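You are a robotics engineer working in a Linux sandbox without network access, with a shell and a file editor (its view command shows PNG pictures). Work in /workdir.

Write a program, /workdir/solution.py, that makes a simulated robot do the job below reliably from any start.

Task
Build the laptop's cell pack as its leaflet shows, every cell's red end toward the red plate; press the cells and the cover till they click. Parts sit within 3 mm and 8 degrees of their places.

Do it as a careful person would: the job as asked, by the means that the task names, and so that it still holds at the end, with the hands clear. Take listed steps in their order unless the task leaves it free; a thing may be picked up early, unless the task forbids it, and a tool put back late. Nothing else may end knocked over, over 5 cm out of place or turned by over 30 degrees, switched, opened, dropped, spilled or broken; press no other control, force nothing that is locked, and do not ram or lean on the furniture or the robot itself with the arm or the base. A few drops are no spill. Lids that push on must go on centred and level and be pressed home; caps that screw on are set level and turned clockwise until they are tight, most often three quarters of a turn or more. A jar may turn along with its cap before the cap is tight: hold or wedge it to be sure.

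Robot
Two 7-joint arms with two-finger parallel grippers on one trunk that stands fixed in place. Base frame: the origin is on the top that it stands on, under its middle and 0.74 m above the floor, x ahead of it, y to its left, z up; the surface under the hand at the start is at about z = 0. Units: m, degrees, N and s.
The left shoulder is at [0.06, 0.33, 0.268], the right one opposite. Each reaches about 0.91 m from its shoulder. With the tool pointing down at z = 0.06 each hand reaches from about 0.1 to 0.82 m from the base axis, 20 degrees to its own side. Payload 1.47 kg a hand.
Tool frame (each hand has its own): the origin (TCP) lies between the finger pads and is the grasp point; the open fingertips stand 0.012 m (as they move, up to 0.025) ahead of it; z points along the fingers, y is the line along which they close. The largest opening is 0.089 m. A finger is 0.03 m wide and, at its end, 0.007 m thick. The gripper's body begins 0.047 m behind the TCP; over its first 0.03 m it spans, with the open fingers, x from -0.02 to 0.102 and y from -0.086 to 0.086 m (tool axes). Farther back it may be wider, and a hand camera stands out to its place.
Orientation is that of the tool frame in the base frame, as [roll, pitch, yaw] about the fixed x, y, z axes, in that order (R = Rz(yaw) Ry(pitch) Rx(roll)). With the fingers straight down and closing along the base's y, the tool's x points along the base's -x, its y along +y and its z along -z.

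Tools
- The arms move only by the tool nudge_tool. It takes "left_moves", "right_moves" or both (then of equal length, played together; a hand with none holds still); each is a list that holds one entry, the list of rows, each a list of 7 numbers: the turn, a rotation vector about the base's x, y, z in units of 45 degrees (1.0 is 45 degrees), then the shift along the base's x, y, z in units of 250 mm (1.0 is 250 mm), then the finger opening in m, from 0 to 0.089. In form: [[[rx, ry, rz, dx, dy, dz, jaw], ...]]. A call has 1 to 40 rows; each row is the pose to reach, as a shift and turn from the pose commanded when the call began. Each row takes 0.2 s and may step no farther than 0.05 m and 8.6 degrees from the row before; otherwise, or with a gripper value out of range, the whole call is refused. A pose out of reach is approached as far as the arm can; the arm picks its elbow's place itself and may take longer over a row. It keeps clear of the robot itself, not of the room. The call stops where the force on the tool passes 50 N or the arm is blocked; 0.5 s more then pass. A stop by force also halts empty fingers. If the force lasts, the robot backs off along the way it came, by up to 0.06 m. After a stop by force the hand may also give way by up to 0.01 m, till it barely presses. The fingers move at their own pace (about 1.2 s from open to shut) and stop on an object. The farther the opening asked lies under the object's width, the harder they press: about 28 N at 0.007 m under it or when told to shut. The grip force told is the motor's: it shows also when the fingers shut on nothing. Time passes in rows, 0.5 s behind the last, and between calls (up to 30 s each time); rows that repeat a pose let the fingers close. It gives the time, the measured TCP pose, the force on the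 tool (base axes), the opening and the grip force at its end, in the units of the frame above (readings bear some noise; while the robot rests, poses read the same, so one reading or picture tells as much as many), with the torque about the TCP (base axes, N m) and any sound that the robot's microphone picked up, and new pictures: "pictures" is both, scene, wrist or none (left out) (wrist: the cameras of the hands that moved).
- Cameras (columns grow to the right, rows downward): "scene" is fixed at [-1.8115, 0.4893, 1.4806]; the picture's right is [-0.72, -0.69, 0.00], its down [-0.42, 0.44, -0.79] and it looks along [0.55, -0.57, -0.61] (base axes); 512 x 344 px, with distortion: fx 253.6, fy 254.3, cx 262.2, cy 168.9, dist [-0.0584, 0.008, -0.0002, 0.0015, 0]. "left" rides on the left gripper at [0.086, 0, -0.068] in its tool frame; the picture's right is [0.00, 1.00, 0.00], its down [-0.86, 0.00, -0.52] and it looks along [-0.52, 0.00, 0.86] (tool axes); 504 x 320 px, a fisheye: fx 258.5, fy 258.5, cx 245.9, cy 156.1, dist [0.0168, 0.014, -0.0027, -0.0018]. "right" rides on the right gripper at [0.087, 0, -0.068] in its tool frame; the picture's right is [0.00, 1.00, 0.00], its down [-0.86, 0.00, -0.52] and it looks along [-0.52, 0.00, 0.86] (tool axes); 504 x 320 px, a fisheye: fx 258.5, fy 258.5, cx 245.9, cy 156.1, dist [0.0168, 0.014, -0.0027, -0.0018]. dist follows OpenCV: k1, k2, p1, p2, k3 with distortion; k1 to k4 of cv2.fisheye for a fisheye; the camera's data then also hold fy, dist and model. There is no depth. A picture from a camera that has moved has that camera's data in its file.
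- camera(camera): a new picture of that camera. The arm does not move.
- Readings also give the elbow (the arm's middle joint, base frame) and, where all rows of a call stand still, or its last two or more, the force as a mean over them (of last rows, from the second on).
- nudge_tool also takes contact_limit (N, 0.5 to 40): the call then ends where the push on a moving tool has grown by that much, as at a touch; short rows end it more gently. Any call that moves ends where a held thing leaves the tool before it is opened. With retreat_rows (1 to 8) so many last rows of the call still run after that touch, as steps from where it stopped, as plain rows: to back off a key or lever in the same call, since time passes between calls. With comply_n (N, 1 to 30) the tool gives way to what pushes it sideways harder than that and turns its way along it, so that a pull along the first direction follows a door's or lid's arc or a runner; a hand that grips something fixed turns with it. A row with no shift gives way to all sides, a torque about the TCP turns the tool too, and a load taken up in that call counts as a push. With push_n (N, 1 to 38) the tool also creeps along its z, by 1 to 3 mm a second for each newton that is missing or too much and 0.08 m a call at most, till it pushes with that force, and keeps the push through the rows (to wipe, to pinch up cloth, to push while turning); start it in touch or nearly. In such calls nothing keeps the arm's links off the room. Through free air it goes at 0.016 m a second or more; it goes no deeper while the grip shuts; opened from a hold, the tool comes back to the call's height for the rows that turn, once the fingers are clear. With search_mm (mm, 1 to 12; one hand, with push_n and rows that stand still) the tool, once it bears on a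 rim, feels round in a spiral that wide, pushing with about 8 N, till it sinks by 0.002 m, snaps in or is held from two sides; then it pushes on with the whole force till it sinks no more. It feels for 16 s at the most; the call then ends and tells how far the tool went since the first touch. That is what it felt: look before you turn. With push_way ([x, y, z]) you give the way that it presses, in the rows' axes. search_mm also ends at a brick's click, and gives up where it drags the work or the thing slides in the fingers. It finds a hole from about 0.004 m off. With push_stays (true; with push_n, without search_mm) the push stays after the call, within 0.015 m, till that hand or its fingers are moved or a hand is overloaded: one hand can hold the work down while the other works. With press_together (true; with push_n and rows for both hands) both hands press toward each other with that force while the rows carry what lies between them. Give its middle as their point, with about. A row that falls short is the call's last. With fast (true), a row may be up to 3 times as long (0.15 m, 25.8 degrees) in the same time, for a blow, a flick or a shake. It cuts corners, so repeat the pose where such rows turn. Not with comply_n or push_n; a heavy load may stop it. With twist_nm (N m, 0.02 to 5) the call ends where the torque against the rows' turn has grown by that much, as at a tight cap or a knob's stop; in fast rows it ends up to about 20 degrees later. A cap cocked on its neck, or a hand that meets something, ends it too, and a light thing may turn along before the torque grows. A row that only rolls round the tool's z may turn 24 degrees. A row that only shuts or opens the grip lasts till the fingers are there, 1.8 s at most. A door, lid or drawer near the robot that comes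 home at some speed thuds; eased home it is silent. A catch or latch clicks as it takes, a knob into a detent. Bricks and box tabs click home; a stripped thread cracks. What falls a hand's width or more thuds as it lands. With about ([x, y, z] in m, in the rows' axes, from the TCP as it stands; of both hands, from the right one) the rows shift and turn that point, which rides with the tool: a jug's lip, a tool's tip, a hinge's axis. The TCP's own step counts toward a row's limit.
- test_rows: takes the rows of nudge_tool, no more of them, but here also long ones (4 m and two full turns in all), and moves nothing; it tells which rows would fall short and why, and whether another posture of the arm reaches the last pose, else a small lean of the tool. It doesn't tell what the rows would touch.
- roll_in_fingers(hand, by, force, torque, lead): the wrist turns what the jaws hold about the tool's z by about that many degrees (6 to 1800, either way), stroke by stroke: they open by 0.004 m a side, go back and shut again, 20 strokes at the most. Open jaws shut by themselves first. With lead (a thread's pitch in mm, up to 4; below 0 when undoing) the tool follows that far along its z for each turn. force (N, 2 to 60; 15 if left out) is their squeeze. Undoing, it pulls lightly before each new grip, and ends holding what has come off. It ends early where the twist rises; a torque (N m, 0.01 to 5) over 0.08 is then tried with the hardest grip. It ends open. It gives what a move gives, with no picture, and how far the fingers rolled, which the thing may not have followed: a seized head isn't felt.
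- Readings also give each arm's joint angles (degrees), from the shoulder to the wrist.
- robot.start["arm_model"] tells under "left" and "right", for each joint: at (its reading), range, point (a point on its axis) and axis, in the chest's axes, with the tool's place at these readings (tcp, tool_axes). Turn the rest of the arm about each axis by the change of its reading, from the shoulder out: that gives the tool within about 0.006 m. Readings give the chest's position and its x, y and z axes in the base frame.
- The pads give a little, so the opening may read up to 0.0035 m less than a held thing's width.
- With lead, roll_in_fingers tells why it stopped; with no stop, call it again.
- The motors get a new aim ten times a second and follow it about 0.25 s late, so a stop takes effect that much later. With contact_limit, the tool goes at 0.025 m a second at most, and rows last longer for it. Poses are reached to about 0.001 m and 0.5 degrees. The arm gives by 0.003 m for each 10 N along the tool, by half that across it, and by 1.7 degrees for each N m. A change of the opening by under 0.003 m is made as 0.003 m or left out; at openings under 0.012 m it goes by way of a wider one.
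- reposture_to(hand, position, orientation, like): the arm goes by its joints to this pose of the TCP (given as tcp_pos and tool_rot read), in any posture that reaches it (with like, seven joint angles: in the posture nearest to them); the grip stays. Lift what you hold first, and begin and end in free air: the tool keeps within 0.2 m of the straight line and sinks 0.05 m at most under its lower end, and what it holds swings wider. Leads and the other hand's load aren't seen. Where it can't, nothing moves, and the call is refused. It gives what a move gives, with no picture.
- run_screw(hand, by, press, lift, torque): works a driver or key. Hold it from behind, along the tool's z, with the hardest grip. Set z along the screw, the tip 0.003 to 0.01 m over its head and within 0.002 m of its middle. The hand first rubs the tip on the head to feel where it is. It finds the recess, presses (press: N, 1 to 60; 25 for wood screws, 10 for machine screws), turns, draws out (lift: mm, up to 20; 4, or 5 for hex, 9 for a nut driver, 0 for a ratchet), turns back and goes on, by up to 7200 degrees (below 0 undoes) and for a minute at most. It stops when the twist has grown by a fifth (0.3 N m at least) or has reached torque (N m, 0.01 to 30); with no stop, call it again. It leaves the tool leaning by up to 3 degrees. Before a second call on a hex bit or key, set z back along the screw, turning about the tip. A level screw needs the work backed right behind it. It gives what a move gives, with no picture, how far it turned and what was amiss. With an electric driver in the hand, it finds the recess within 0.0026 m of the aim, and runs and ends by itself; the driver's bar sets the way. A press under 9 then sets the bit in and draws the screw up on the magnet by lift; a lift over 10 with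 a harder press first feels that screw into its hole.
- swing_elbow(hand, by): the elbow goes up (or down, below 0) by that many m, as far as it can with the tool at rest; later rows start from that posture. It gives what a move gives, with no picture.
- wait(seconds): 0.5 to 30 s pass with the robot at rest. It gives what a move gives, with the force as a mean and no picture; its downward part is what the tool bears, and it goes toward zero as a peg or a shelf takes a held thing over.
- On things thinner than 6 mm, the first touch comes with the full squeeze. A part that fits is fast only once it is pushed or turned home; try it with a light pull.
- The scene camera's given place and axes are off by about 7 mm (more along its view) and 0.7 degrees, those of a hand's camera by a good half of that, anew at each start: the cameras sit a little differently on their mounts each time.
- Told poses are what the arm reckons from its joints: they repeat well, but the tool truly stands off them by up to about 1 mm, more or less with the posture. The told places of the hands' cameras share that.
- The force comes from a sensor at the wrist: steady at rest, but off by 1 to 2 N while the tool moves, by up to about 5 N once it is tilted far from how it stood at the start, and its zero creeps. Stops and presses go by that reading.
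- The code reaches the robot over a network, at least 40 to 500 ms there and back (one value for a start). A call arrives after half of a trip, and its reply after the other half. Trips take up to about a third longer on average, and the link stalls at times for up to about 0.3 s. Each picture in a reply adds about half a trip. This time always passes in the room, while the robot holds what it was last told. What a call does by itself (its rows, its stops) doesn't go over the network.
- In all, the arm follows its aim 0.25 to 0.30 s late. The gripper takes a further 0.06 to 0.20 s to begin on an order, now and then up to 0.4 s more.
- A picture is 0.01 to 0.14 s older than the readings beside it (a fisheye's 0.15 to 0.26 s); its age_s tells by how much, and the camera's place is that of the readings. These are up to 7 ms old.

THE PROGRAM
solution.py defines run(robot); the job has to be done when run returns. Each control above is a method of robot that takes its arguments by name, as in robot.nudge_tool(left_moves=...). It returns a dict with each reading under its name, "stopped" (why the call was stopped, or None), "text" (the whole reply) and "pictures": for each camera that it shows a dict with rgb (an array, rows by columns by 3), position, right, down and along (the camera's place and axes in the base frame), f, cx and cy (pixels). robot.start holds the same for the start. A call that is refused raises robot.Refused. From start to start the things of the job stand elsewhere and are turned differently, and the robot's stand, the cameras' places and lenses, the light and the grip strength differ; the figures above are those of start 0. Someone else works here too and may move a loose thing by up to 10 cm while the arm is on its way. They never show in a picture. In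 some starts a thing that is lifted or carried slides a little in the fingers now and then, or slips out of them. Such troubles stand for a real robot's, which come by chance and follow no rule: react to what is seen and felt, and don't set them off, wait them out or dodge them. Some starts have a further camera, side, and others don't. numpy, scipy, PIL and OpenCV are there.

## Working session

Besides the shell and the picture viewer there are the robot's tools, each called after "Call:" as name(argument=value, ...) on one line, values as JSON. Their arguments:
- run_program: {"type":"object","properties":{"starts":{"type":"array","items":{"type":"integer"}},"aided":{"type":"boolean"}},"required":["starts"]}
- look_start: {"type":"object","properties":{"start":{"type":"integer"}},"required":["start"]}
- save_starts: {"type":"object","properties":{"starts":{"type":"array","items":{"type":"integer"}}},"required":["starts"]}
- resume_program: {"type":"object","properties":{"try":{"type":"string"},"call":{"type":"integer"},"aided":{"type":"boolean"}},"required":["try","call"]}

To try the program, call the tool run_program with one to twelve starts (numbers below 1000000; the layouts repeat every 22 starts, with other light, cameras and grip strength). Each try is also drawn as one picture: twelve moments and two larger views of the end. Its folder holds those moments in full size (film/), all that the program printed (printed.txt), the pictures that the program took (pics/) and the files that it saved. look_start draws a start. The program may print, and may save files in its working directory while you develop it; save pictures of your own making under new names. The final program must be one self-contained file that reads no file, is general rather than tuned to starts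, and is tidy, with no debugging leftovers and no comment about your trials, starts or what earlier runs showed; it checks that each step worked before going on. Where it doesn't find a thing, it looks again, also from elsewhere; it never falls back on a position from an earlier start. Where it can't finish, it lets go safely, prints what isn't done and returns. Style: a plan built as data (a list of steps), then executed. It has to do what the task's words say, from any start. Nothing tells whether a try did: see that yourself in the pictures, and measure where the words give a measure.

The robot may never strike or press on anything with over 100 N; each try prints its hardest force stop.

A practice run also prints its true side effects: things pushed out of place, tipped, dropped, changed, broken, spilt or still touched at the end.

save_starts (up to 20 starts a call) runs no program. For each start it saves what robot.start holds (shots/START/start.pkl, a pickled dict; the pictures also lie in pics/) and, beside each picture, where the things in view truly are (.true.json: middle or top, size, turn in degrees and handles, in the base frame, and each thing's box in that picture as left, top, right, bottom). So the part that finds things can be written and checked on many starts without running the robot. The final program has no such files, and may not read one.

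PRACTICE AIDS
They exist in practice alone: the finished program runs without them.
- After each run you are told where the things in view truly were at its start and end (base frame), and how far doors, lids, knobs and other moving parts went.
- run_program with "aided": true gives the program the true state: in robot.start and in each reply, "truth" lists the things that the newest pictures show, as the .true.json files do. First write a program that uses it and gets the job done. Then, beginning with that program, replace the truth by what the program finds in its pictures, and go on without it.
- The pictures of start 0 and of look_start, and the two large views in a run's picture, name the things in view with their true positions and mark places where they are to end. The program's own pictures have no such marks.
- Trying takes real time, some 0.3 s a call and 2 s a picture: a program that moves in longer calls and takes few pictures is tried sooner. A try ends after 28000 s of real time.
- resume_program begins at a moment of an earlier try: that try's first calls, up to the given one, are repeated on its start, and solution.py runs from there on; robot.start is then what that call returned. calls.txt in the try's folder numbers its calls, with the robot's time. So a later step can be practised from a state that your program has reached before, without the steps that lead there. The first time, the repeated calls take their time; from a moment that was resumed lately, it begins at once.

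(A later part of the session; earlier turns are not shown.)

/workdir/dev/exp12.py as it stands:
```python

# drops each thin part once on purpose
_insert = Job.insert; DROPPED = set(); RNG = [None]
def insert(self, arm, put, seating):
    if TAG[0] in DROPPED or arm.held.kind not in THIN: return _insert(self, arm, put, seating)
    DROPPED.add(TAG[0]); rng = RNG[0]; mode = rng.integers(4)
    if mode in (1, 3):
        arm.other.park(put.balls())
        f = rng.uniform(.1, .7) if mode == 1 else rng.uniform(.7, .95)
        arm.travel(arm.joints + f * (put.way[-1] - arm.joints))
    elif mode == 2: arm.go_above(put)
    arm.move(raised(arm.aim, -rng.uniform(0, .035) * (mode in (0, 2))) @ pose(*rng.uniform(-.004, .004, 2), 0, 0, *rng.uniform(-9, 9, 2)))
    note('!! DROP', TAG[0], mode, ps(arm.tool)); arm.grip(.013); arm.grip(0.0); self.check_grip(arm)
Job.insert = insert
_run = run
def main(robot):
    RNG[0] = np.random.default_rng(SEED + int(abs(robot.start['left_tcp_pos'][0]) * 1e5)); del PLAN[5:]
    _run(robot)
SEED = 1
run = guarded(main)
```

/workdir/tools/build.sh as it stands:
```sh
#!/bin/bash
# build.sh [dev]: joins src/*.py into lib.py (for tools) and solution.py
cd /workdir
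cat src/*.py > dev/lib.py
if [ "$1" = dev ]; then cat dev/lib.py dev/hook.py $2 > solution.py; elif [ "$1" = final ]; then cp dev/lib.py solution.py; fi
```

```bash
cd /workdir && sed -n 331,620p src/i_job.py; cat dev/hook.py
```

```text
        if not handling.play:
            return not arm.feel(tool, 2.0)
        arm.feel(raised(tool, -2 * MM))
        if arm.held.kind is COVER and handling.play < (arm.tool[2, 3] - tool[2, 3]) / MM < 9:
            arm.wiggle()
        return arm.tool[2, 3] - tool[2, 3] < handling.play * MM

    def insert(self, arm, visit, seating):
        """Carries the held part to its seat and lets it go there."""
        kind = arm.held.kind
        if kind is COVER:
            views = [self.bench.look_from(arm, raised(visit.hover, 0.01) @ pose(y=way * 0.11)) for way in (1, -1)]
            if any(views):
                self.sight_shell(list(filter(None, views)))
        arm.go_above(visit)
        for along, across in OFFERS:
            tool = self.line_up(arm, visit, seating)
            place = tool @ arm.hold @ pose(along * MM, across * MM)
            tool = place @ inverse(arm.hold)
            arm.move(raised(tool, (23 + kind.size[2] / 2) * MM - place[2, 3]), 0.015, 2)
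            went_in = self.lower(arm, tool)
            self.check_grip(arm)
            if went_in:
                self.offered = arm.held, seating
                self.let_go(arm)
                return arm.move(raised(arm.aim, 0.015), 5 * MM)
            arm.move(raised(arm.aim, tool[2, 3] + 0.035 - arm.aim[2, 3]), 0.015)
        arm.barred.append(visit.tool)
        raise Trouble(f'the {kind.name} does not go in')

    def let_go(self, arm):
        part = arm.held
        part.base = None
        part.place, arm.held = arm.tool @ arm.hold, None
        arm.grip(release_gap(part.kind, arm.hold))

    def lay_down(self, arm, step=None):
        part = arm.held
        visit = self.stopover(step, arm, part, arm.hold) or self.stopover(None, arm, part, arm.hold)
        if not visit:
            raise Trouble(f'there is no place to put the {part.kind.name} down')
        arm.go_above(visit)
        arm.move(raised(visit.tool, 0.025))
        arm.feel(raised(visit.tool, -2 * MM), stride=3 * MM)
        self.check_grip(arm)
        self.let_go(arm)
        if span(part.kind, arm.hold) < 5:
            arm.grip(0.0)
            arm.grip(release_gap(part.kind, arm.hold))
        arm.move(raised(arm.aim, 0.02), 5 * MM)
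        arm.move(visit.hover)
        if part.kind not in COUNTS:
            self.bench.recover(part)

    def upend(self, arm):
        """Turns the hand up, so that a part held by its edges tips over onto the lower finger; holds it by its faces."""
        kind, side = arm.held.kind, shoulder(arm.side)[1]
        tools = [pose(x, side * share, z, yaw, 65) @ pose(yaw=roll) for x, share, z, yaw, roll
                 in product((0.3, 0.45), (0.3, 1), (0.3, 0.42, 0.55), range(-90, 91, 30), (90, -90))]
        visits = [arm.visit(tool, 0.0, 0.03, arm.load) for tool in tools
                  if kind.proper is not BOARD or (tool @ arm.hold)[2, 1] > 0]
        if not any(visits):
            raise Trouble(f'the {arm.side} hand cannot turn the {kind.name} up')
        arm.go_above(min(filter(None, visits), key=lambda visit: visit.cost + 4 * visit.tool[2, 3]))
        for spare in (6, 9):
            self.check_grip(arm)
            arm.grip((kind.size[1] + spare) * MM)
            arm.grip(0.0)
            if not arm.holds:
                break
        else:
            raise Trouble(f'the {kind.name} does not tip over')
        along, up = arm.hold[:3, 0] * np.sign((arm.tool @ arm.hold)[2, 1]), np.array([0.0, 0.0, -1.0])
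        along = np.array([np.sign(along[0]), 0, 0])
        arm.hold = pose(arm.hold[0, 3], 0, fingertip(0.0) - kind.proper.height)
        arm.hold[:3, :3] = np.column_stack([along, up, np.cross(along, up)])
        self.check_grip(arm)

    def reach_over(self, choices, gap):
        """Brings a hand above the easiest of some poses in the shell's frame, each given with a cost.
        Gives the arm and that pose."""
        shell, best, least = self.bench.shell, None, np.inf
        for (cost, local), arm in product(choices, self.body.arms):
            if not cost and in_line(arm.tool, shell.place @ local, 0.03) and arm.tool[2, 3] < 0.15:
                return arm, local
        for arm in self.body.arms:
            arm.lift()
        for (cost, local), arm in product(sorted(choices, key=lambda choice: choice[0]), self.body.arms):
            visit = arm.visit(shell.place @ local, RISE, gap) if cost < least else None
            if visit and cost + visit.cost < least:
                best, least = (visit, local), cost + visit.cost
        if not best:
            raise Trouble('no hand gets above the shell')
        best[0].arm.go_above(best[0])
        return best[0].arm, best[1]

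    def hover_over(self, arm, local, lying=None):
        """Sees the shell again from close above a pose in its frame, with a part that lies loose in it.
        Gives that pose."""
        shell = self.bench.shell
        planned = shell.place @ local
        view = arm.look(raised(planned, 0.03))
        if lying and lying[0].kind is COVER:
            found = fit_thing(COVER, COVER.shape, [view], slid(shell.place @ lying[1]), (10, 10, 3, 0, 2, 10))
            if found.match > 0.6 and abs(found.place[2, 3] - lying[1][2, 3]) < 3 * MM:
                shell.place = levelled(found.place @ inverse(lying[1]), 0.0)
        else:
            self.sight_shell([view], [(lying[0].kind.shape, shell.place @ lying[1])] if lying else [])
        if not in_line(shell.place @ local, planned):
            raise Trouble('the shell has moved')
        return shell.place @ local

    def draw_out(self, target):
        """Draws the empty shell over the table by its middle rib."""
        shell = self.bench.shell
        choices = [(1, touch_pose(seat(x, -2, 5, yaw))) for x in (0, 69, -69) for yaw in (0, 180)]
        arm, local = self.reach_over(choices, RIB_OPENING)
        arm.grip(RIB_OPENING)
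        tool = self.hover_over(arm, local)
        arm.move(raised(tool, 0.012))
        if arm.feel(tool, 4.0):
            raise Trouble('the fingers do not get down beside the rib')
        arm.grip(0.0)
        try:
            arm.feel(target @ local, 8.0, 3 * MM)
        finally:
            shell.place = levelled(arm.tool @ inverse(local), 0.0)
            arm.grip(RIB_OPENING)
            arm.lift()
        self.sight_shell([arm.look()])

    def press_home(self, step, part, seating):
        """Feels that a part lies down in its seat, and presses it there if it is to click."""
        top = raised(seating, part.kind.size[2] * MM / 2)
        arm, local = self.reach_over([(np.abs(lean).sum() / 15, touch_pose(top @ pose(0, 0, 0, yaw, *lean)))
                                      for yaw in (0, 180) for lean in HANDLING[part.kind].leans], 0.0)
        tool = self.hover_over(arm, local, (part, seating))
        arm.move(raised(tool, 0.025))
        arm.grip(0.0)
        idle = arm.reading('force')[2]
        touched = arm.feel(raised(tool, -4 * MM), stride=2 * MM)
        if touched and part.kind is COVER and arm.tool[2, 3] > tool[2, 3] + SEAT_PLAY:
            arm.wiggle()
        seated = touched and abs(arm.tool[2, 3] - tool[2, 3]) < SEAT_PLAY
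        for _ in range(10 * (seated and step.clicks)):
            if self.body.clicks or arm.push(1.8 * MM) - idle > PRESS_LIMIT:
                break
        arm.move(raised(arm.tool, 0.01), 5 * MM)
        arm.lift()
        if not seated:
            self.offered = None
            self.bench.recover(part)
            raise Trouble(f'the {part.kind.name} does not lie in its seat')
        if step.clicks and not self.body.clicks:
            raise Trouble('there was no click')

    # -- the steps

    def prepare(self):
        """Finds the things, and draws the shell a little away from a column that would hinder the hands."""
        self.bench.survey()
        target = self.bench.roomy_place()
        for _ in range(3):
            if not 0.012 < distance(self.bench.shell.place, target) < 0.045:
                return
            try:
                self.draw_out(target)
            except Trouble as trouble:
                print(f'shell: {trouble}')

    def fetch(self, step):
        """Takes a part for a step; one that has strayed comes first."""
        parts = self.bench.find(step.kind)
        parts = [part for part in parts if self.bench.lies_on_shell(part.place)
                 or step.kind in THIN and not part.base][:1] or parts
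        fallen = parts[0].kind is not step.kind
        for self.body.leeway in LEEWAYS:
            way = not fallen and self.choose(step, parts)
            if way:
                return self.take(*way)
            way = self.choose(None, parts)
            if way and self.stopover(None if fallen else step, way[1].arm, way[0].part, way[0].hold):
                return self.take(*way)
        if fallen and self.bench.shell.gaps(carried(parts[0].place, parts[0].kind.hull.corners)).min() < 0.01:
            self.make_room(parts[0])
        self.bench.recover(parts[0])
        raise Trouble(f'no hand can bring the {step.kind.name} to its seat')

    def make_room(self, part):
        """Draws the shell away from a part that lies close beside it."""
        shell = self.bench.shell
        local = carried(inverse(shell.place), part.place[:3, 3])
        beyond = abs(local[:2]) - np.array(SHELL.size[:2]) * MM / 2
        if beyond.max() > 0:
            self.draw_out(shell.place @ pose(*(-0.012 * np.sign(local[:2]) * (beyond == beyond.max()))))

    def advance(self, step):
        """Takes a step further from where it stands; tells whether it is done."""
        if not self.offered:
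            if not self.carrier:
                self.fetch(step)
            arm = self.carrier
            if arm.held.kind in LYING.values() and squarely_held(arm.hold):
                self.upend(arm)
            put, seating = self.way_in(step, arm, arm.hold) if arm.held.kind is step.kind else (None, None)
            if not put:
                self.lay_down(arm, step)
                return False
            self.insert(arm, put, seating)
        self.press_home(step, *self.offered)
        self.bench.seat(*self.offered)
        return True

    def back_off(self, step):
        """Gets the hands up after some trouble, and goes after what has slipped out of them."""
        for arm in self.body.arms:
            if arm.held:
                arm.grip(arm.jaw)
            lost = arm.held if arm.held and not arm.holds else None
            if lost:
                self.let_go(arm)
            arm.lift()
            if lost:
                self.go_after(step, lost)

    def go_after(self, step, lost):
        """Looks for a part that has slipped out. If it may have fallen into its seat, that is left to be felt."""
        if lost.kind not in COUNTS:
            known = list(self.bench.parts)
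            self.bench.recover(lost)
            lost = next((part for part in self.bench.parts if part not in known), lost)
        within = 0.012 if lost.kind in COUNTS or lost not in self.bench.parts else 3 * MM
        self.offered = next(((lost, seating) for seating in step.seatings if lost.kind is step.kind
                             and in_line(lost.place, self.bench.shell.place @ seating, within)), None)
        if not self.offered and lost.kind in COUNTS:
            self.bench.recover(lost)

    def carry_out(self, step):
        """Tries a step again and again; tells whether it is done."""
        troubled, self.offered, self.body.clicks, self.body.leeway = False, None, 0, 0.0
        for arm in self.body.arms:
            arm.shunned, arm.barred = [], []
        for _ in range(TRIES):
            try:
                if troubled:
                    self.back_off(step)
                if self.advance(step):
                    return True
            except Trouble as trouble:
                print(f'{step.name}: {trouble}')
                troubled = True
        return False

    def withdraw(self):
        """Lays down what is still held, and takes the hands away from the pack."""
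        for arm in self.body.arms:
            arm.shunned, arm.barred = [], []
            with suppress(Trouble):
                arm.lift()
                if arm.held:
                    self.lay_down(arm)
        for arm in self.body.arms if self.bench.shell else ():
            with suppress(Trouble):
                arm.park((self.bench.shell.place[None, :3, 3], np.array([0.12])))


def run(robot):
    job, steps = Job(robot), list(PLAN)
    try:
        job.prepare()
        while steps and job.carry_out(steps[0]):
            steps.pop(0)
    except Trouble as trouble:
        print(trouble)
    finally:
        job.withdraw()
        print('Not done: ' + ', '.join(step.name for step in steps) if steps else 'The pack is built.')


# ================================================================ development hook
import pickle, time, traceback, builtins
np.set_printoptions(precision=2, suppress=True, linewidth=200)
_log = open('log.txt', 'w'); SHOTS = []; TAG = ['']; T0 = time.process_time(); TRUTH = {}
def note(*a): builtins.print(*a, file=_log, flush=True)
def ps(m): return '(%.1f %.1f %.1f|%.1f)' % (*m[:3, 3] * 1e3, heading(m))
def things(r):
    t = r.get('truth')
    return (t['things'] if isinstance(t, dict) else t) or []
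class Spy:
    def __init__(s, robot): s.r = robot; s.start = robot.start; s.Refused = robot.Refused; s.n = 0; s.last = robot.start
    def __getattr__(s, name):
        def call(**k):
            s.n += 1
            try: r = getattr(s.r, name)(**k)
            except s.Refused as e:
                note(f'#{s.n} {name} REFUSED', e, np.round(k['like']) if 'like' in k else ''); raise
            if name == 'test_rows':
                note(f'#{s.n} test', r['text'][:300]); return r
            s.last = r
            h = k.get('hand') or ('left' if 'left_moves' in k else 'right')
            x = ''
            if name == 'reposture_to': x = 'J%s off %.0f' % (np.round(r[h + '_joint angles']).astype(int), abs(np.array(k['like']) - r[h + '_joint angles']).max())
            elif name == 'nudge_tool':
                w = np.array(k[h + '_moves'][0]); x = 'd%s r%.1f n%d%s%s' % (w[-1, 3:6] * 250, np.linalg.norm(w[-1, :3]) * 45, len(w), ' lim%g' % k['contact_limit'] if 'contact_limit' in k else '', ' PIC%d' % len(SHOTS) if 'pictures' in k else '')
            note(f"  #{s.n} t{r['time_s']:.0f} {name[:3]} {h[0]} {x} -> {np.array(r[h + '_tcp_pos']) * 1e3} g{r[h + '_finger_gap'] * 1e3:.1f} F{np.array(r[h + '_force'])}", r.get('heard') or '', 'STOP ' + r['stopped'][:150] if r['stopped'] else '')
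            if r['stopped'] and 'as much as was asked' not in r['stopped']: note('!! STOP', s.n, r['stopped'][:200])
            return r
        return call
_view = Arm.view
def view_(self, picture):
    v = _view(self, picture); v.n = len(SHOTS); v.truth = things(self.body.reply)
    SHOTS.append(dict(pic={**picture, 'rgb': cv2.imencode('.png', picture['rgb'])[1]}, tool=self.tool, mount=self.mount.copy(), gap=self.gap, hand=self.side, tag=TAG[0], truth=v.truth,
                      held=self.held and self.held.kind.name, hold=self.hold, call=self.body.robot.n, joints=[a.joints for a in self.body.arms]))
    return v
Arm.view = view_
def guarded(main):
    def run(robot):
        try: main(Spy(robot))
        except Exception:
            note(traceback.format_exc()); print('CRASH', traceback.format_exc()[-600:])
        finally:
            note('cpu %.0f' % (time.process_time() - T0)); pickle.dump(SHOTS, open('shots.pkl', 'wb'))
    return run
NAMES = {'shell': 'shell', 'cover': 'cover', 'cell': 'lithium', 'plate rack': 'plate rack', 'board rack': 'board rack', 'guard board': 'guard', 'red plate': 'red con', 'black plate': 'black con', 'white plate': 'white con'}
def versus(kind, place, view):
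    ts = [t for t in getattr(view, 'truth', []) if NAMES.get(kind.name, '?') in t['name'] and 'centre' in t]
    if not ts: return ''
    t = min(ts, key=lambda t: np.linalg.norm(place[:3, 3] - t['centre']))
    d = place[:3, :3].T @ (place[:3, 3] - t['centre']) * 1e3
    a = (heading(place) - t['yaw'] - (90 if 'plate' in kind.name and 'rack' not in kind.name else 0) + 180) % 360 - 180
    return 'ERR[%.1f %.1f %.1f|%.1f] tilt%s' % (*d[:2], 0 if 'rack' in kind.name or kind is SHELL else d[2], a, t['tilt'])
def spy(cls, name, after=None, before=None):
    f = getattr(cls, name)
    def g(self, *a, **k):
        if before: before(self, *a, **k)
        try: r = f(self, *a, **k)
        except Trouble as e:
            if not hasattr(e, 'seen'): note('!! TROUBLE in', name, ':', e); e.seen = 1
            raise
        if after: after(r, self, *a, **k)
        return r
    setattr(cls, name, g)
LAST = []
_fit = fit
def fit(views, shape, guess, slack, reaches=(8, 4, 2, 2), covers=()):
    r = _fit(views, shape, guess, slack, reaches, covers); LAST.append(r); return r
def fits():
    s = ' '.join('%.2f' % r.match for r in LAST[-6:]); LAST.clear(); return s
def tag(t): TAG[0] = t
spy(Bench, 'track', lambda r, s, p, v, *a: note('   track', p.kind.name, r, ps(p.place), 'p%.1f' % -np.degrees(p.place[2, 0]), versus(p.kind, p.place, v[-1]), fits()))
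spy(Bench, 'register', lambda r, s, k, v: note('   register', k.name, [ps(p.place) for p in s.every(k)], fits() and ''))
spy(Bench, 'calibrate_on', lambda r, s, a, p: note('   calibrated', a.side, p.kind.name, r, (inverse(CAMERA_MOUNT) @ a.mount)[:3, 3] * 1e3, np.degrees(difference(CAMERA_MOUNT, a.mount)[1]), ps(p.place), fits()), lambda s, a, p: tag('cal'))
spy(Room, 'find_stands', lambda r, s, v: note('   room', s.walls, [ps(p) for p in s.stands]))
spy(Job, 'advance', None, lambda s, st: (note('== STEP', st.name, 'cpu %.0f' % (time.process_time() - T0)), tag(st.name)))
spy(Job, 'take', None, lambda s, g, v, *l: note(' take', g.part.kind.name, ps(g.part.place), v.arm.side, 'grasp', ps(g.tool), 'lean %.0f %.0f' % tuple(np.degrees(g.tool[2, :2])), 'open %.0f' % (g.opening * 1e3), 'cost %.1f %.1f' % (g.cost, v.cost), ['%.1f' % x.cost for x in l]))
def rel(a, b): d = inverse(a) @ b; return '[%.1f %.1f %.1f|p%.1f y%.1f]' % (*d[:3, 3] * 1e3, -np.degrees(d[2, 0]), heading(d))
OLD = [0]
spy(Job, 'measure_hold', lambda r, s, a, v: note('   hold', a.held.kind.name, 'CHANGED' * (not np.allclose(OLD[0], a.tool @ a.hold)), rel(OLD[0], a.tool @ a.hold), fits()), lambda s, a, v: OLD.__setitem__(0, a.tool @ a.hold))
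LASTV = lambda: type('V', (), dict(truth=SHOTS[-1]['truth']))
spy(Job, 'line_up', lambda r, s, a, *_: note('   book', a.held.kind.name, versus(a.held.kind, a.tool @ a.hold, LASTV())))
spy(Job, 'reach_over', lambda r, s, *a: note('   over', r[0].side, ps(r[1]), 'lean %.0f' % np.degrees(np.arccos(min(1, -r[1][2, 2])))))
spy(Arm, 'wiggle', lambda r, s: note('   wiggled', ps(s.tool)))
for n in ('insert', 'draw_out', 'press_home', 'lay_down', 'withdraw'): spy(Job, n, None, lambda s, *a, n=n: note(' ' + n))
for n in ('find_plates', 'find_board'): spy(Bench, n, lambda r, s, rack: note('   racked', [(p.kind.name, ps(p.local)) for p in s.parts if p.base is rack]))
for n in ('recover', 'search'): spy(Bench, n, None, lambda s, *a, n=n: note(' ' + n))
for n in ('travel', 'park', 'move', 'feel'): spy(Arm, n)
spy(Job, 'fetch', lambda r, s, st: s.body.leeway and note('!! leeway', s.body.leeway))
spy(Bench, 'roomy_place', lambda r, s: note('   roomy', ps(s.shell.place), ps(r)))
def near_truth(kind, place):
    ts = [t for s in SHOTS[-3:] for t in s['truth'] if NAMES.get(kind.name, '?') in t['name'] and 'centre' in t]
    if not ts: return ''
    t = min(ts, key=lambda t: np.linalg.norm(place[:3, 3] - t['centre']))
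    return 'ERR%s tilt%s' % ((place[:3, 3] - t['centre']) * 1e3, t['tilt'])
def tl(p): return 't%.0f' % tilt(p)
spy(Bench, 'stray_fits', lambda r, s, k, v, m, reach: note('   strays', [x.n for x in v], ' | '.join('%.2f m%.2f %s %s' % (a, f.match, ps(f.place), tl(f.place)) for a, f in r[:1] + [e for e in r if distance(e[1].place, r[0][1].place) > .02][:2]), fits() and ''))
def aspect(k): return 'lying' if k in LYING.values() else 'inverted' if k.proper else 'standing'
spy(Bench, 'stray_part', lambda r, s, k, v, p: note('!! stray', k.name, aspect(r.kind), ps(r.place), tl(r.place), 'raw z%.1f' % (p[2, 3] * 1e3), near_truth(k, r.place)))
for n in ('upend', 'make_room'): spy(Job, n, None, lambda s, *a, n=n: note(' ' + n))
_sf = Bench.stray_fits
def sf(self, kind, views, middle, reach):
    SHOTS[-1].setdefault('stray', []).append(dict(kind=kind.name, views=[v.n for v in views], middle=middle, reach=reach, stands=self.body.room.stands, parts=[(p.kind.name, p.place) for p in self.parts if not p.kind.proper]))
    return _sf(self, kind, views, middle, reach)
Bench.stray_fits = sf
```

```bash
cd /workdir && tools/build.sh dev dev/exp12.py && python -c "import solution" && rm -f log.txt
```

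```text
(no output)
```

Call:
run_program(starts=[18,19,20,21], aided=true)

```text
start 18: the program ran to its end; ended at 1226 s after 678 calls; force stops 0; side effects: none; picture: runs/034_start18/film.png
truly, at the start (base frame, m): lower battery shell middle [0.262, 0.33, 0.006], turned -90.0 degrees; black contact plate middle [0.404, 0.523, 0.014], turned -71.0 degrees; white contact plate middle [0.378, 0.599, 0.014], turned -71.0 degrees; white contact plate middle [0.417, 0.485, 0.014], turned -71.0 degrees; red contact plate middle [0.391, 0.561, 0.014], turned -71.0 degrees; green guard board middle [0.365, 0.103, 0.014], turned -99.0 degrees; green lithium cell middle [0.316, 0.718, 0.009], turned -26.0 degrees; green lithium cell middle [0.174, 0.589, 0.009], turned 50.0 degrees; green lithium cell middle [0.438, 0.395, 0.009], turned 10.0 degrees; green lithium cell middle [0.446, 0.193, 0.009], turned 51.0 degrees; green lithium cell middle [0.173, 0.331, 0.009], turned 66.0 degrees; green lithium cell middle [0.131, 0.005, 0.009], turned -39.0 degrees; battery cover middle [0.352, 0.328, 0.01], turned -91.0 degrees; pink plate rack middle [0.398, 0.542, 0.006], turned -71.0 degrees; battery leaflet middle [0.641, 0.34, 0.133], turned -78.0 degrees; pink cell rest middle [0.258, 0.55, 0.004], turned -90.0 degrees
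truly, at the end (base frame, m): lower battery shell middle [0.261, 0.328, 0.006], turned -90.0 degrees; white contact plate middle [0.452, 0.276, 0.004], turned -180.0 degrees; white contact plate middle [0.442, 0.276, 0.002], turned 178.0 degrees; red contact plate middle [0.262, 0.224, 0.011], turned -90.0 degrees; green guard board middle [0.365, 0.103, 0.014], turned -99.0 degrees; green lithium cell middle [0.316, 0.718, 0.009], turned -26.0 degrees; green lithium cell middle [0.174, 0.589, 0.009], turned 50.0 degrees; green lithium cell middle [0.438, 0.395, 0.009], turned 10.0 degrees; green lithium cell middle [0.446, 0.193, 0.009], turned 51.0 degrees; green lithium cell middle [0.173, 0.331, 0.009], turned 66.0 degrees; green lithium cell middle [0.131, 0.005, 0.009], turned -39.0 degrees; battery cover middle [0.352, 0.328, 0.01], turned -91.0 degrees; pink cell rest middle [0.258, 0.55, 0.004], turned -90.0 degrees
red plate: the red plate has slipped out
red plate: the red plate is not between the fingers
black plate: the black plate has slipped out
black plate: the left hand was stopped in row 2 (left hand): the held thing left the tool; the commanded pose is now the measured one
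first white plate: the white plate has slipped out
first white plate: the white plate is not between the fingers
first white plate: the left arm was stopped on its way: stopped (left hand): the held thing left the tool; the commanded pose is now the measured one
first white plate: the fingers do not get down beside the white plate
first white plate: the fingers do not get down beside the white plate
first white plate: the fingers do not get down beside the white plate
first white plate: the fingers do not get down beside the white plate
first white plate: the fingers do not get down beside the white plate
first white plate: the fingers do not get down beside the white plate
first white plate: the fingers do not get down beside the white plate
first white plate: the fingers do not get down beside the white plate
first white plate: the fingers do not get down beside the white plate
first white plate: the fingers do not get down beside the white plate
Not done: first white plate, second white plate, guard board

start 19: the program ran to its end; ended at 1572 s after 810 calls; force stops 2, the hardest at 50 N; side effects: none; picture: runs/034_start19/film.png
truly, at the start (base frame, m): lower battery shell middle [0.266, -0.129, 0.006], turned -88.0 degrees; black contact plate middle [0.362, 0.105, 0.014], turned -94.0 degrees; white contact plate middle [0.368, 0.185, 0.014], turned -94.0 degrees; white contact plate middle [0.359, 0.065, 0.014], turned -94.0 degrees; red contact plate middle [0.365, 0.145, 0.014], turned -94.0 degrees; green guard board middle [0.364, -0.345, 0.014], turned -71.0 degrees; green lithium cell middle [0.08, 0.19, 0.009], turned -40.0 degrees; green lithium cell middle [0.12, 0.091, 0.009], turned 103.0 degrees; green lithium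 cell middle [0.458, 0.062, 0.009], turned -68.0 degrees; green lithium cell middle [0.449, -0.145, 0.009], turned 105.0 degrees; green lithium cell middle [0.15, -0.048, 0.009], turned -135.0 degrees; green lithium cell middle [0.16, -0.308, 0.009], turned -106.0 degrees; battery cover middle [0.351, -0.093, 0.01], turned -88.0 degrees; pink plate rack middle [0.363, 0.125, 0.006], turned -94.0 degrees; pink board rack middle [0.364, -0.345, 0.006], turned -71.0 degrees; pink cell rest middle [0.258, 0.1, 0.004], turned -90.0 degrees
truly, at the end (base frame, m): lower battery shell middle [0.283, -0.127, 0.006], turned -89.0 degrees; black contact plate middle [0.282, -0.024, 0.011], turned -88.0 degrees; white contact plate middle [0.282, -0.093, 0.011], turned 91.0 degrees; white contact plate middle [0.286, -0.162, 0.011], turned 92.0 degrees; red contact plate middle [0.286, -0.231, 0.011], turned -88.0 degrees; green guard board middle [0.178, -0.137, 0.001], turned 91.0 degrees; green lithium cell middle [0.08, 0.19, 0.009], turned -40.0 degrees; green lithium cell middle [0.12, 0.091, 0.009], turned 103.0 degrees; green lithium cell middle [0.458, 0.062, 0.009], turned -68.0 degrees; green lithium cell middle [0.449, -0.145, 0.009], turned 105.0 degrees; green lithium cell middle [0.15, -0.048, 0.009], turned -135.0 degrees; green lithium cell middle [0.16, -0.308, 0.009], turned -106.0 degrees; battery cover middle [0.351, -0.093, 0.01], turned -88.0 degrees; pink cell rest middle [0.258, 0.1, 0.004], turned -90.0 degrees; pink plate rack middle [0.356, 0.127, 0.006], turned -97.0 degrees; battery leaflet middle [0.635, -0.022, 0.133], turned -94.0 degrees
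red plate: the red plate has slipped out
red plate: the red plate is not between the fingers
red plate: the red plate is not between the fingers
black plate: the black plate has slipped out
first white plate: the white plate has slipped out
first white plate: the white plate is not where it was
second white plate: the white plate has slipped out
guard board: the guard board has slipped out
guard board: the guard board is not between the fingers
guard board: the guard board is not between the fingers
guard board: the left arm was stopped on its way: stopped (left hand): the held thing left the tool; the commanded pose is now the measured one
guard board: the guard board is not between the fingers
guard board: the shell is not where it was
guard board: the left hand was stopped in row 1 (left hand): the held thing left the tool; the commanded pose is now the measured one
guard board: the guard board is not between the fingers
guard board: the left hand was stopped in row 3 (left hand): the held thing left the tool; the commanded pose is now the measured one
guard board: the guard board is not between the fingers
guard board: the left hand falls short
guard board: the guard board is not where it was
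guard board: the guard board is not between the fingers
Not done: guard board

start 20: the program ran to its end; ended at 564 s after 272 calls; force stops 0; side effects: none; picture: runs/034_start20/film.png
truly, at the start (base frame, m): lower battery shell middle [0.212, -0.088, 0.006], turned -108.0 degrees; black contact plate middle [0.432, 0.139, 0.014], turned -88.0 degrees; white contact plate middle [0.429, 0.219, 0.014], turned -88.0 degrees; white contact plate middle [0.433, 0.099, 0.014], turned -88.0 degrees; red contact plate middle [0.431, 0.179, 0.014], turned -88.0 degrees; green guard board middle [0.356, -0.285, 0.014], turned -90.0 degrees; green lithium cell middle [0.524, 0.262, 0.009], turned 139.0 degrees; green lithium cell middle [0.444, -0.042, 0.009], turned 68.0 degrees; green lithium cell middle [0.263, 0.059, 0.009], turned 23.0 degrees; green lithium cell middle [0.072, -0.206, 0.009], turned 13.0 degrees; green lithium cell middle [0.457, -0.228, 0.009], turned -31.0 degrees; green lithium cell middle [0.461, -0.135, 0.009], turned -58.0 degrees; battery cover middle [0.359, -0.055, 0.01], turned -81.0 degrees; battery leaflet middle [0.636, -0.11, 0.133], turned -94.0 degrees; pink board rack middle [0.356, -0.285, 0.006], turned -90.0 degrees; pink plate rack middle [0.431, 0.159, 0.006], turned -88.0 degrees
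truly, at the end (base frame, m): lower battery shell middle [0.212, -0.088, 0.006], turned -108.0 degrees; black contact plate middle [0.432, 0.139, 0.014], turned -88.0 degrees; white contact plate middle [0.429, 0.219, 0.014], turned -88.0 degrees; white contact plate middle [0.433, 0.099, 0.014], turned -88.0 degrees; red contact plate middle [0.3, 0.051, 0.002], turned -65.0 degrees; green guard board middle [0.356, -0.285, 0.014], turned -90.0 degrees; green lithium cell middle [0.524, 0.262, 0.009], turned 139.0 degrees; green lithium cell middle [0.444, -0.042, 0.009], turned 68.0 degrees; green lithium cell middle [0.263, 0.059, 0.009], turned 23.0 degrees; green lithium cell middle [0.072, -0.206, 0.009], turned 13.0 degrees; green lithium cell middle [0.457, -0.228, 0.009], turned -31.0 degrees; green lithium cell middle [0.461, -0.135, 0.009], turned -58.0 degrees; battery cover middle [0.36, -0.056, 0.01], turned -81.0 degrees
red plate: the red plate has slipped out
red plate: the left arm was stopped on its way: stopped (left hand): the held thing left the tool; the commanded pose is now the measured one
red plate: the fingers do not get down beside the red plate
red plate: the fingers do not get down beside the red plate
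red plate: the fingers do not get down beside the red plate
red plate: the fingers do not get down beside the red plate
red plate: the left arm was stopped on its way: stopped (left hand): the held thing left the tool; the commanded pose is now the measured one
red plate: the fingers do not get down beside the red plate
red plate: the fingers do not get down beside the red plate
red plate: the fingers do not get down beside the red plate
red plate: the fingers do not get down beside the red plate
red plate: the fingers do not get down beside the red plate
red plate: the fingers do not get down beside the red plate
red plate: the fingers do not get down beside the red plate
red plate: the red plate is not where it was
red plate: no hand can bring the red plate to its seat
red plate: no hand can bring the red plate to its seat
red plate: no hand can bring the red plate to its seat
red plate: no hand can bring the red plate to its seat
red plate: no hand can bring the red plate to its seat
Not done: red plate, black plate, first white plate, second white plate, guard board

start 21: the program ran to its end; ended at 1473 s after 757 calls; force stops 6, the hardest at 50 N; side effects: keys d tipped; picture: runs/034_start21/film.png
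truly, at the start (base frame, m): lower battery shell middle [0.243, -0.075, 0.006], turned 103.0 degrees; black contact plate middle [0.38, 0.173, 0.014], turned -91.0 degrees; white contact plate middle [0.382, 0.253, 0.014], turned -91.0 degrees; white contact plate middle [0.38, 0.133, 0.014], turned -91.0 degrees; red contact plate middle [0.381, 0.213, 0.014], turned -91.0 degrees; green guard board middle [0.367, -0.261, 0.014], turned -94.0 degrees; green lithium cell middle [0.223, 0.313, 0.009], turned 10.0 degrees; green lithium cell middle [0.057, 0.155, 0.009], turned -95.0 degrees; green lithium cell middle [0.463, 0.041, 0.009], turned -78.0 degrees; green lithium cell middle [0.116, -0.236, 0.009], turned -38.0 degrees; green lithium cell middle [0.525, -0.269, 0.009], turned -100.0 degrees; green lithium cell middle [0.294, -0.384, 0.009], turned 167.0 degrees; battery cover middle [0.384, -0.067, 0.01], turned -98.0 degrees; pink plate rack middle [0.381, 0.193, 0.006], turned -91.0 degrees; battery leaflet middle [0.626, 0.043, 0.133], turned -88.0 degrees; pink board rack middle [0.367, -0.261, 0.006], turned -94.0 degrees
truly, at the end (base frame, m): lower battery shell middle [0.243, -0.076, 0.006], turned 103.0 degrees; black contact plate middle [0.269, -0.176, 0.011], turned 103.0 degrees; white contact plate middle [0.252, -0.109, 0.011], turned 103.0 degrees; white contact plate middle [0.237, -0.042, 0.011], turned 103.0 degrees; red contact plate middle [0.222, 0.026, 0.011], turned -77.0 degrees; green guard board middle [0.206, -0.331, 0.005], turned -156.0 degrees; green lithium cell middle [0.223, 0.313, 0.009], turned 10.0 degrees; green lithium cell middle [0.057, 0.155, 0.009], turned -95.0 degrees; green lithium cell middle [0.463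, 0.041, 0.009], turned -78.0 degrees; green lithium cell middle [0.116, -0.236, 0.009], turned -38.0 degrees; green lithium cell middle [0.525, -0.269, 0.009], turned -100.0 degrees; green lithium cell middle [0.296, -0.376, 0.009], turned 168.0 degrees; battery cover middle [0.384, -0.066, 0.01], turned -98.0 degrees; letter y keycap middle [0.326, -0.458, 0.006], turned 68.0 degrees; pink cell rest middle [0.258, 0.15, 0.004], turned -90.0 degrees; letter m keycap middle [0.274, -0.452, 0.006], turned -105.0 degrees
red plate: the red plate has slipped out
black plate: the black plate has slipped out
first white plate: the white plate has slipped out
second white plate: the white plate has slipped out
guard board: the guard board has slipped out
guard board: the right hand was stopped in row 2 (right hand): the held thing left the tool; the commanded pose is now the measured one
guard board: the right arm was stopped on its way: stopped (right hand): the held thing left the tool; the commanded pose is now the measured one
guard board: the guard board is not between the fingers
guard board: the guard board is not between the fingers
guard board: the guard board is not between the fingers
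guard board: the guard board is not between the fingers
guard board: the guard board is not between the fingers
guard board: the right hand was stopped in row 3 (right hand): the held thing left the tool; the commanded pose is now the measured one
guard board: the guard board is not between the fingers
guard board: the guard board is not between the fingers
guard board: the guard board is not between the fingers
guard board: the guard board is not between the fingers
guard board: the right hand was stopped in row 4 (right hand): the held thing left the tool; the commanded pose is now the measured one
guard board: the guard board is not between the fingers
guard board: the right arm was stopped on its way: stopped (right hand): the held thing left the tool; the commanded pose is now the measured one
guard board: the right arm was stopped on its way: stopped (right hand): the held thing left the tool; the commanded pose is now the measured one
Not done: guard board
```

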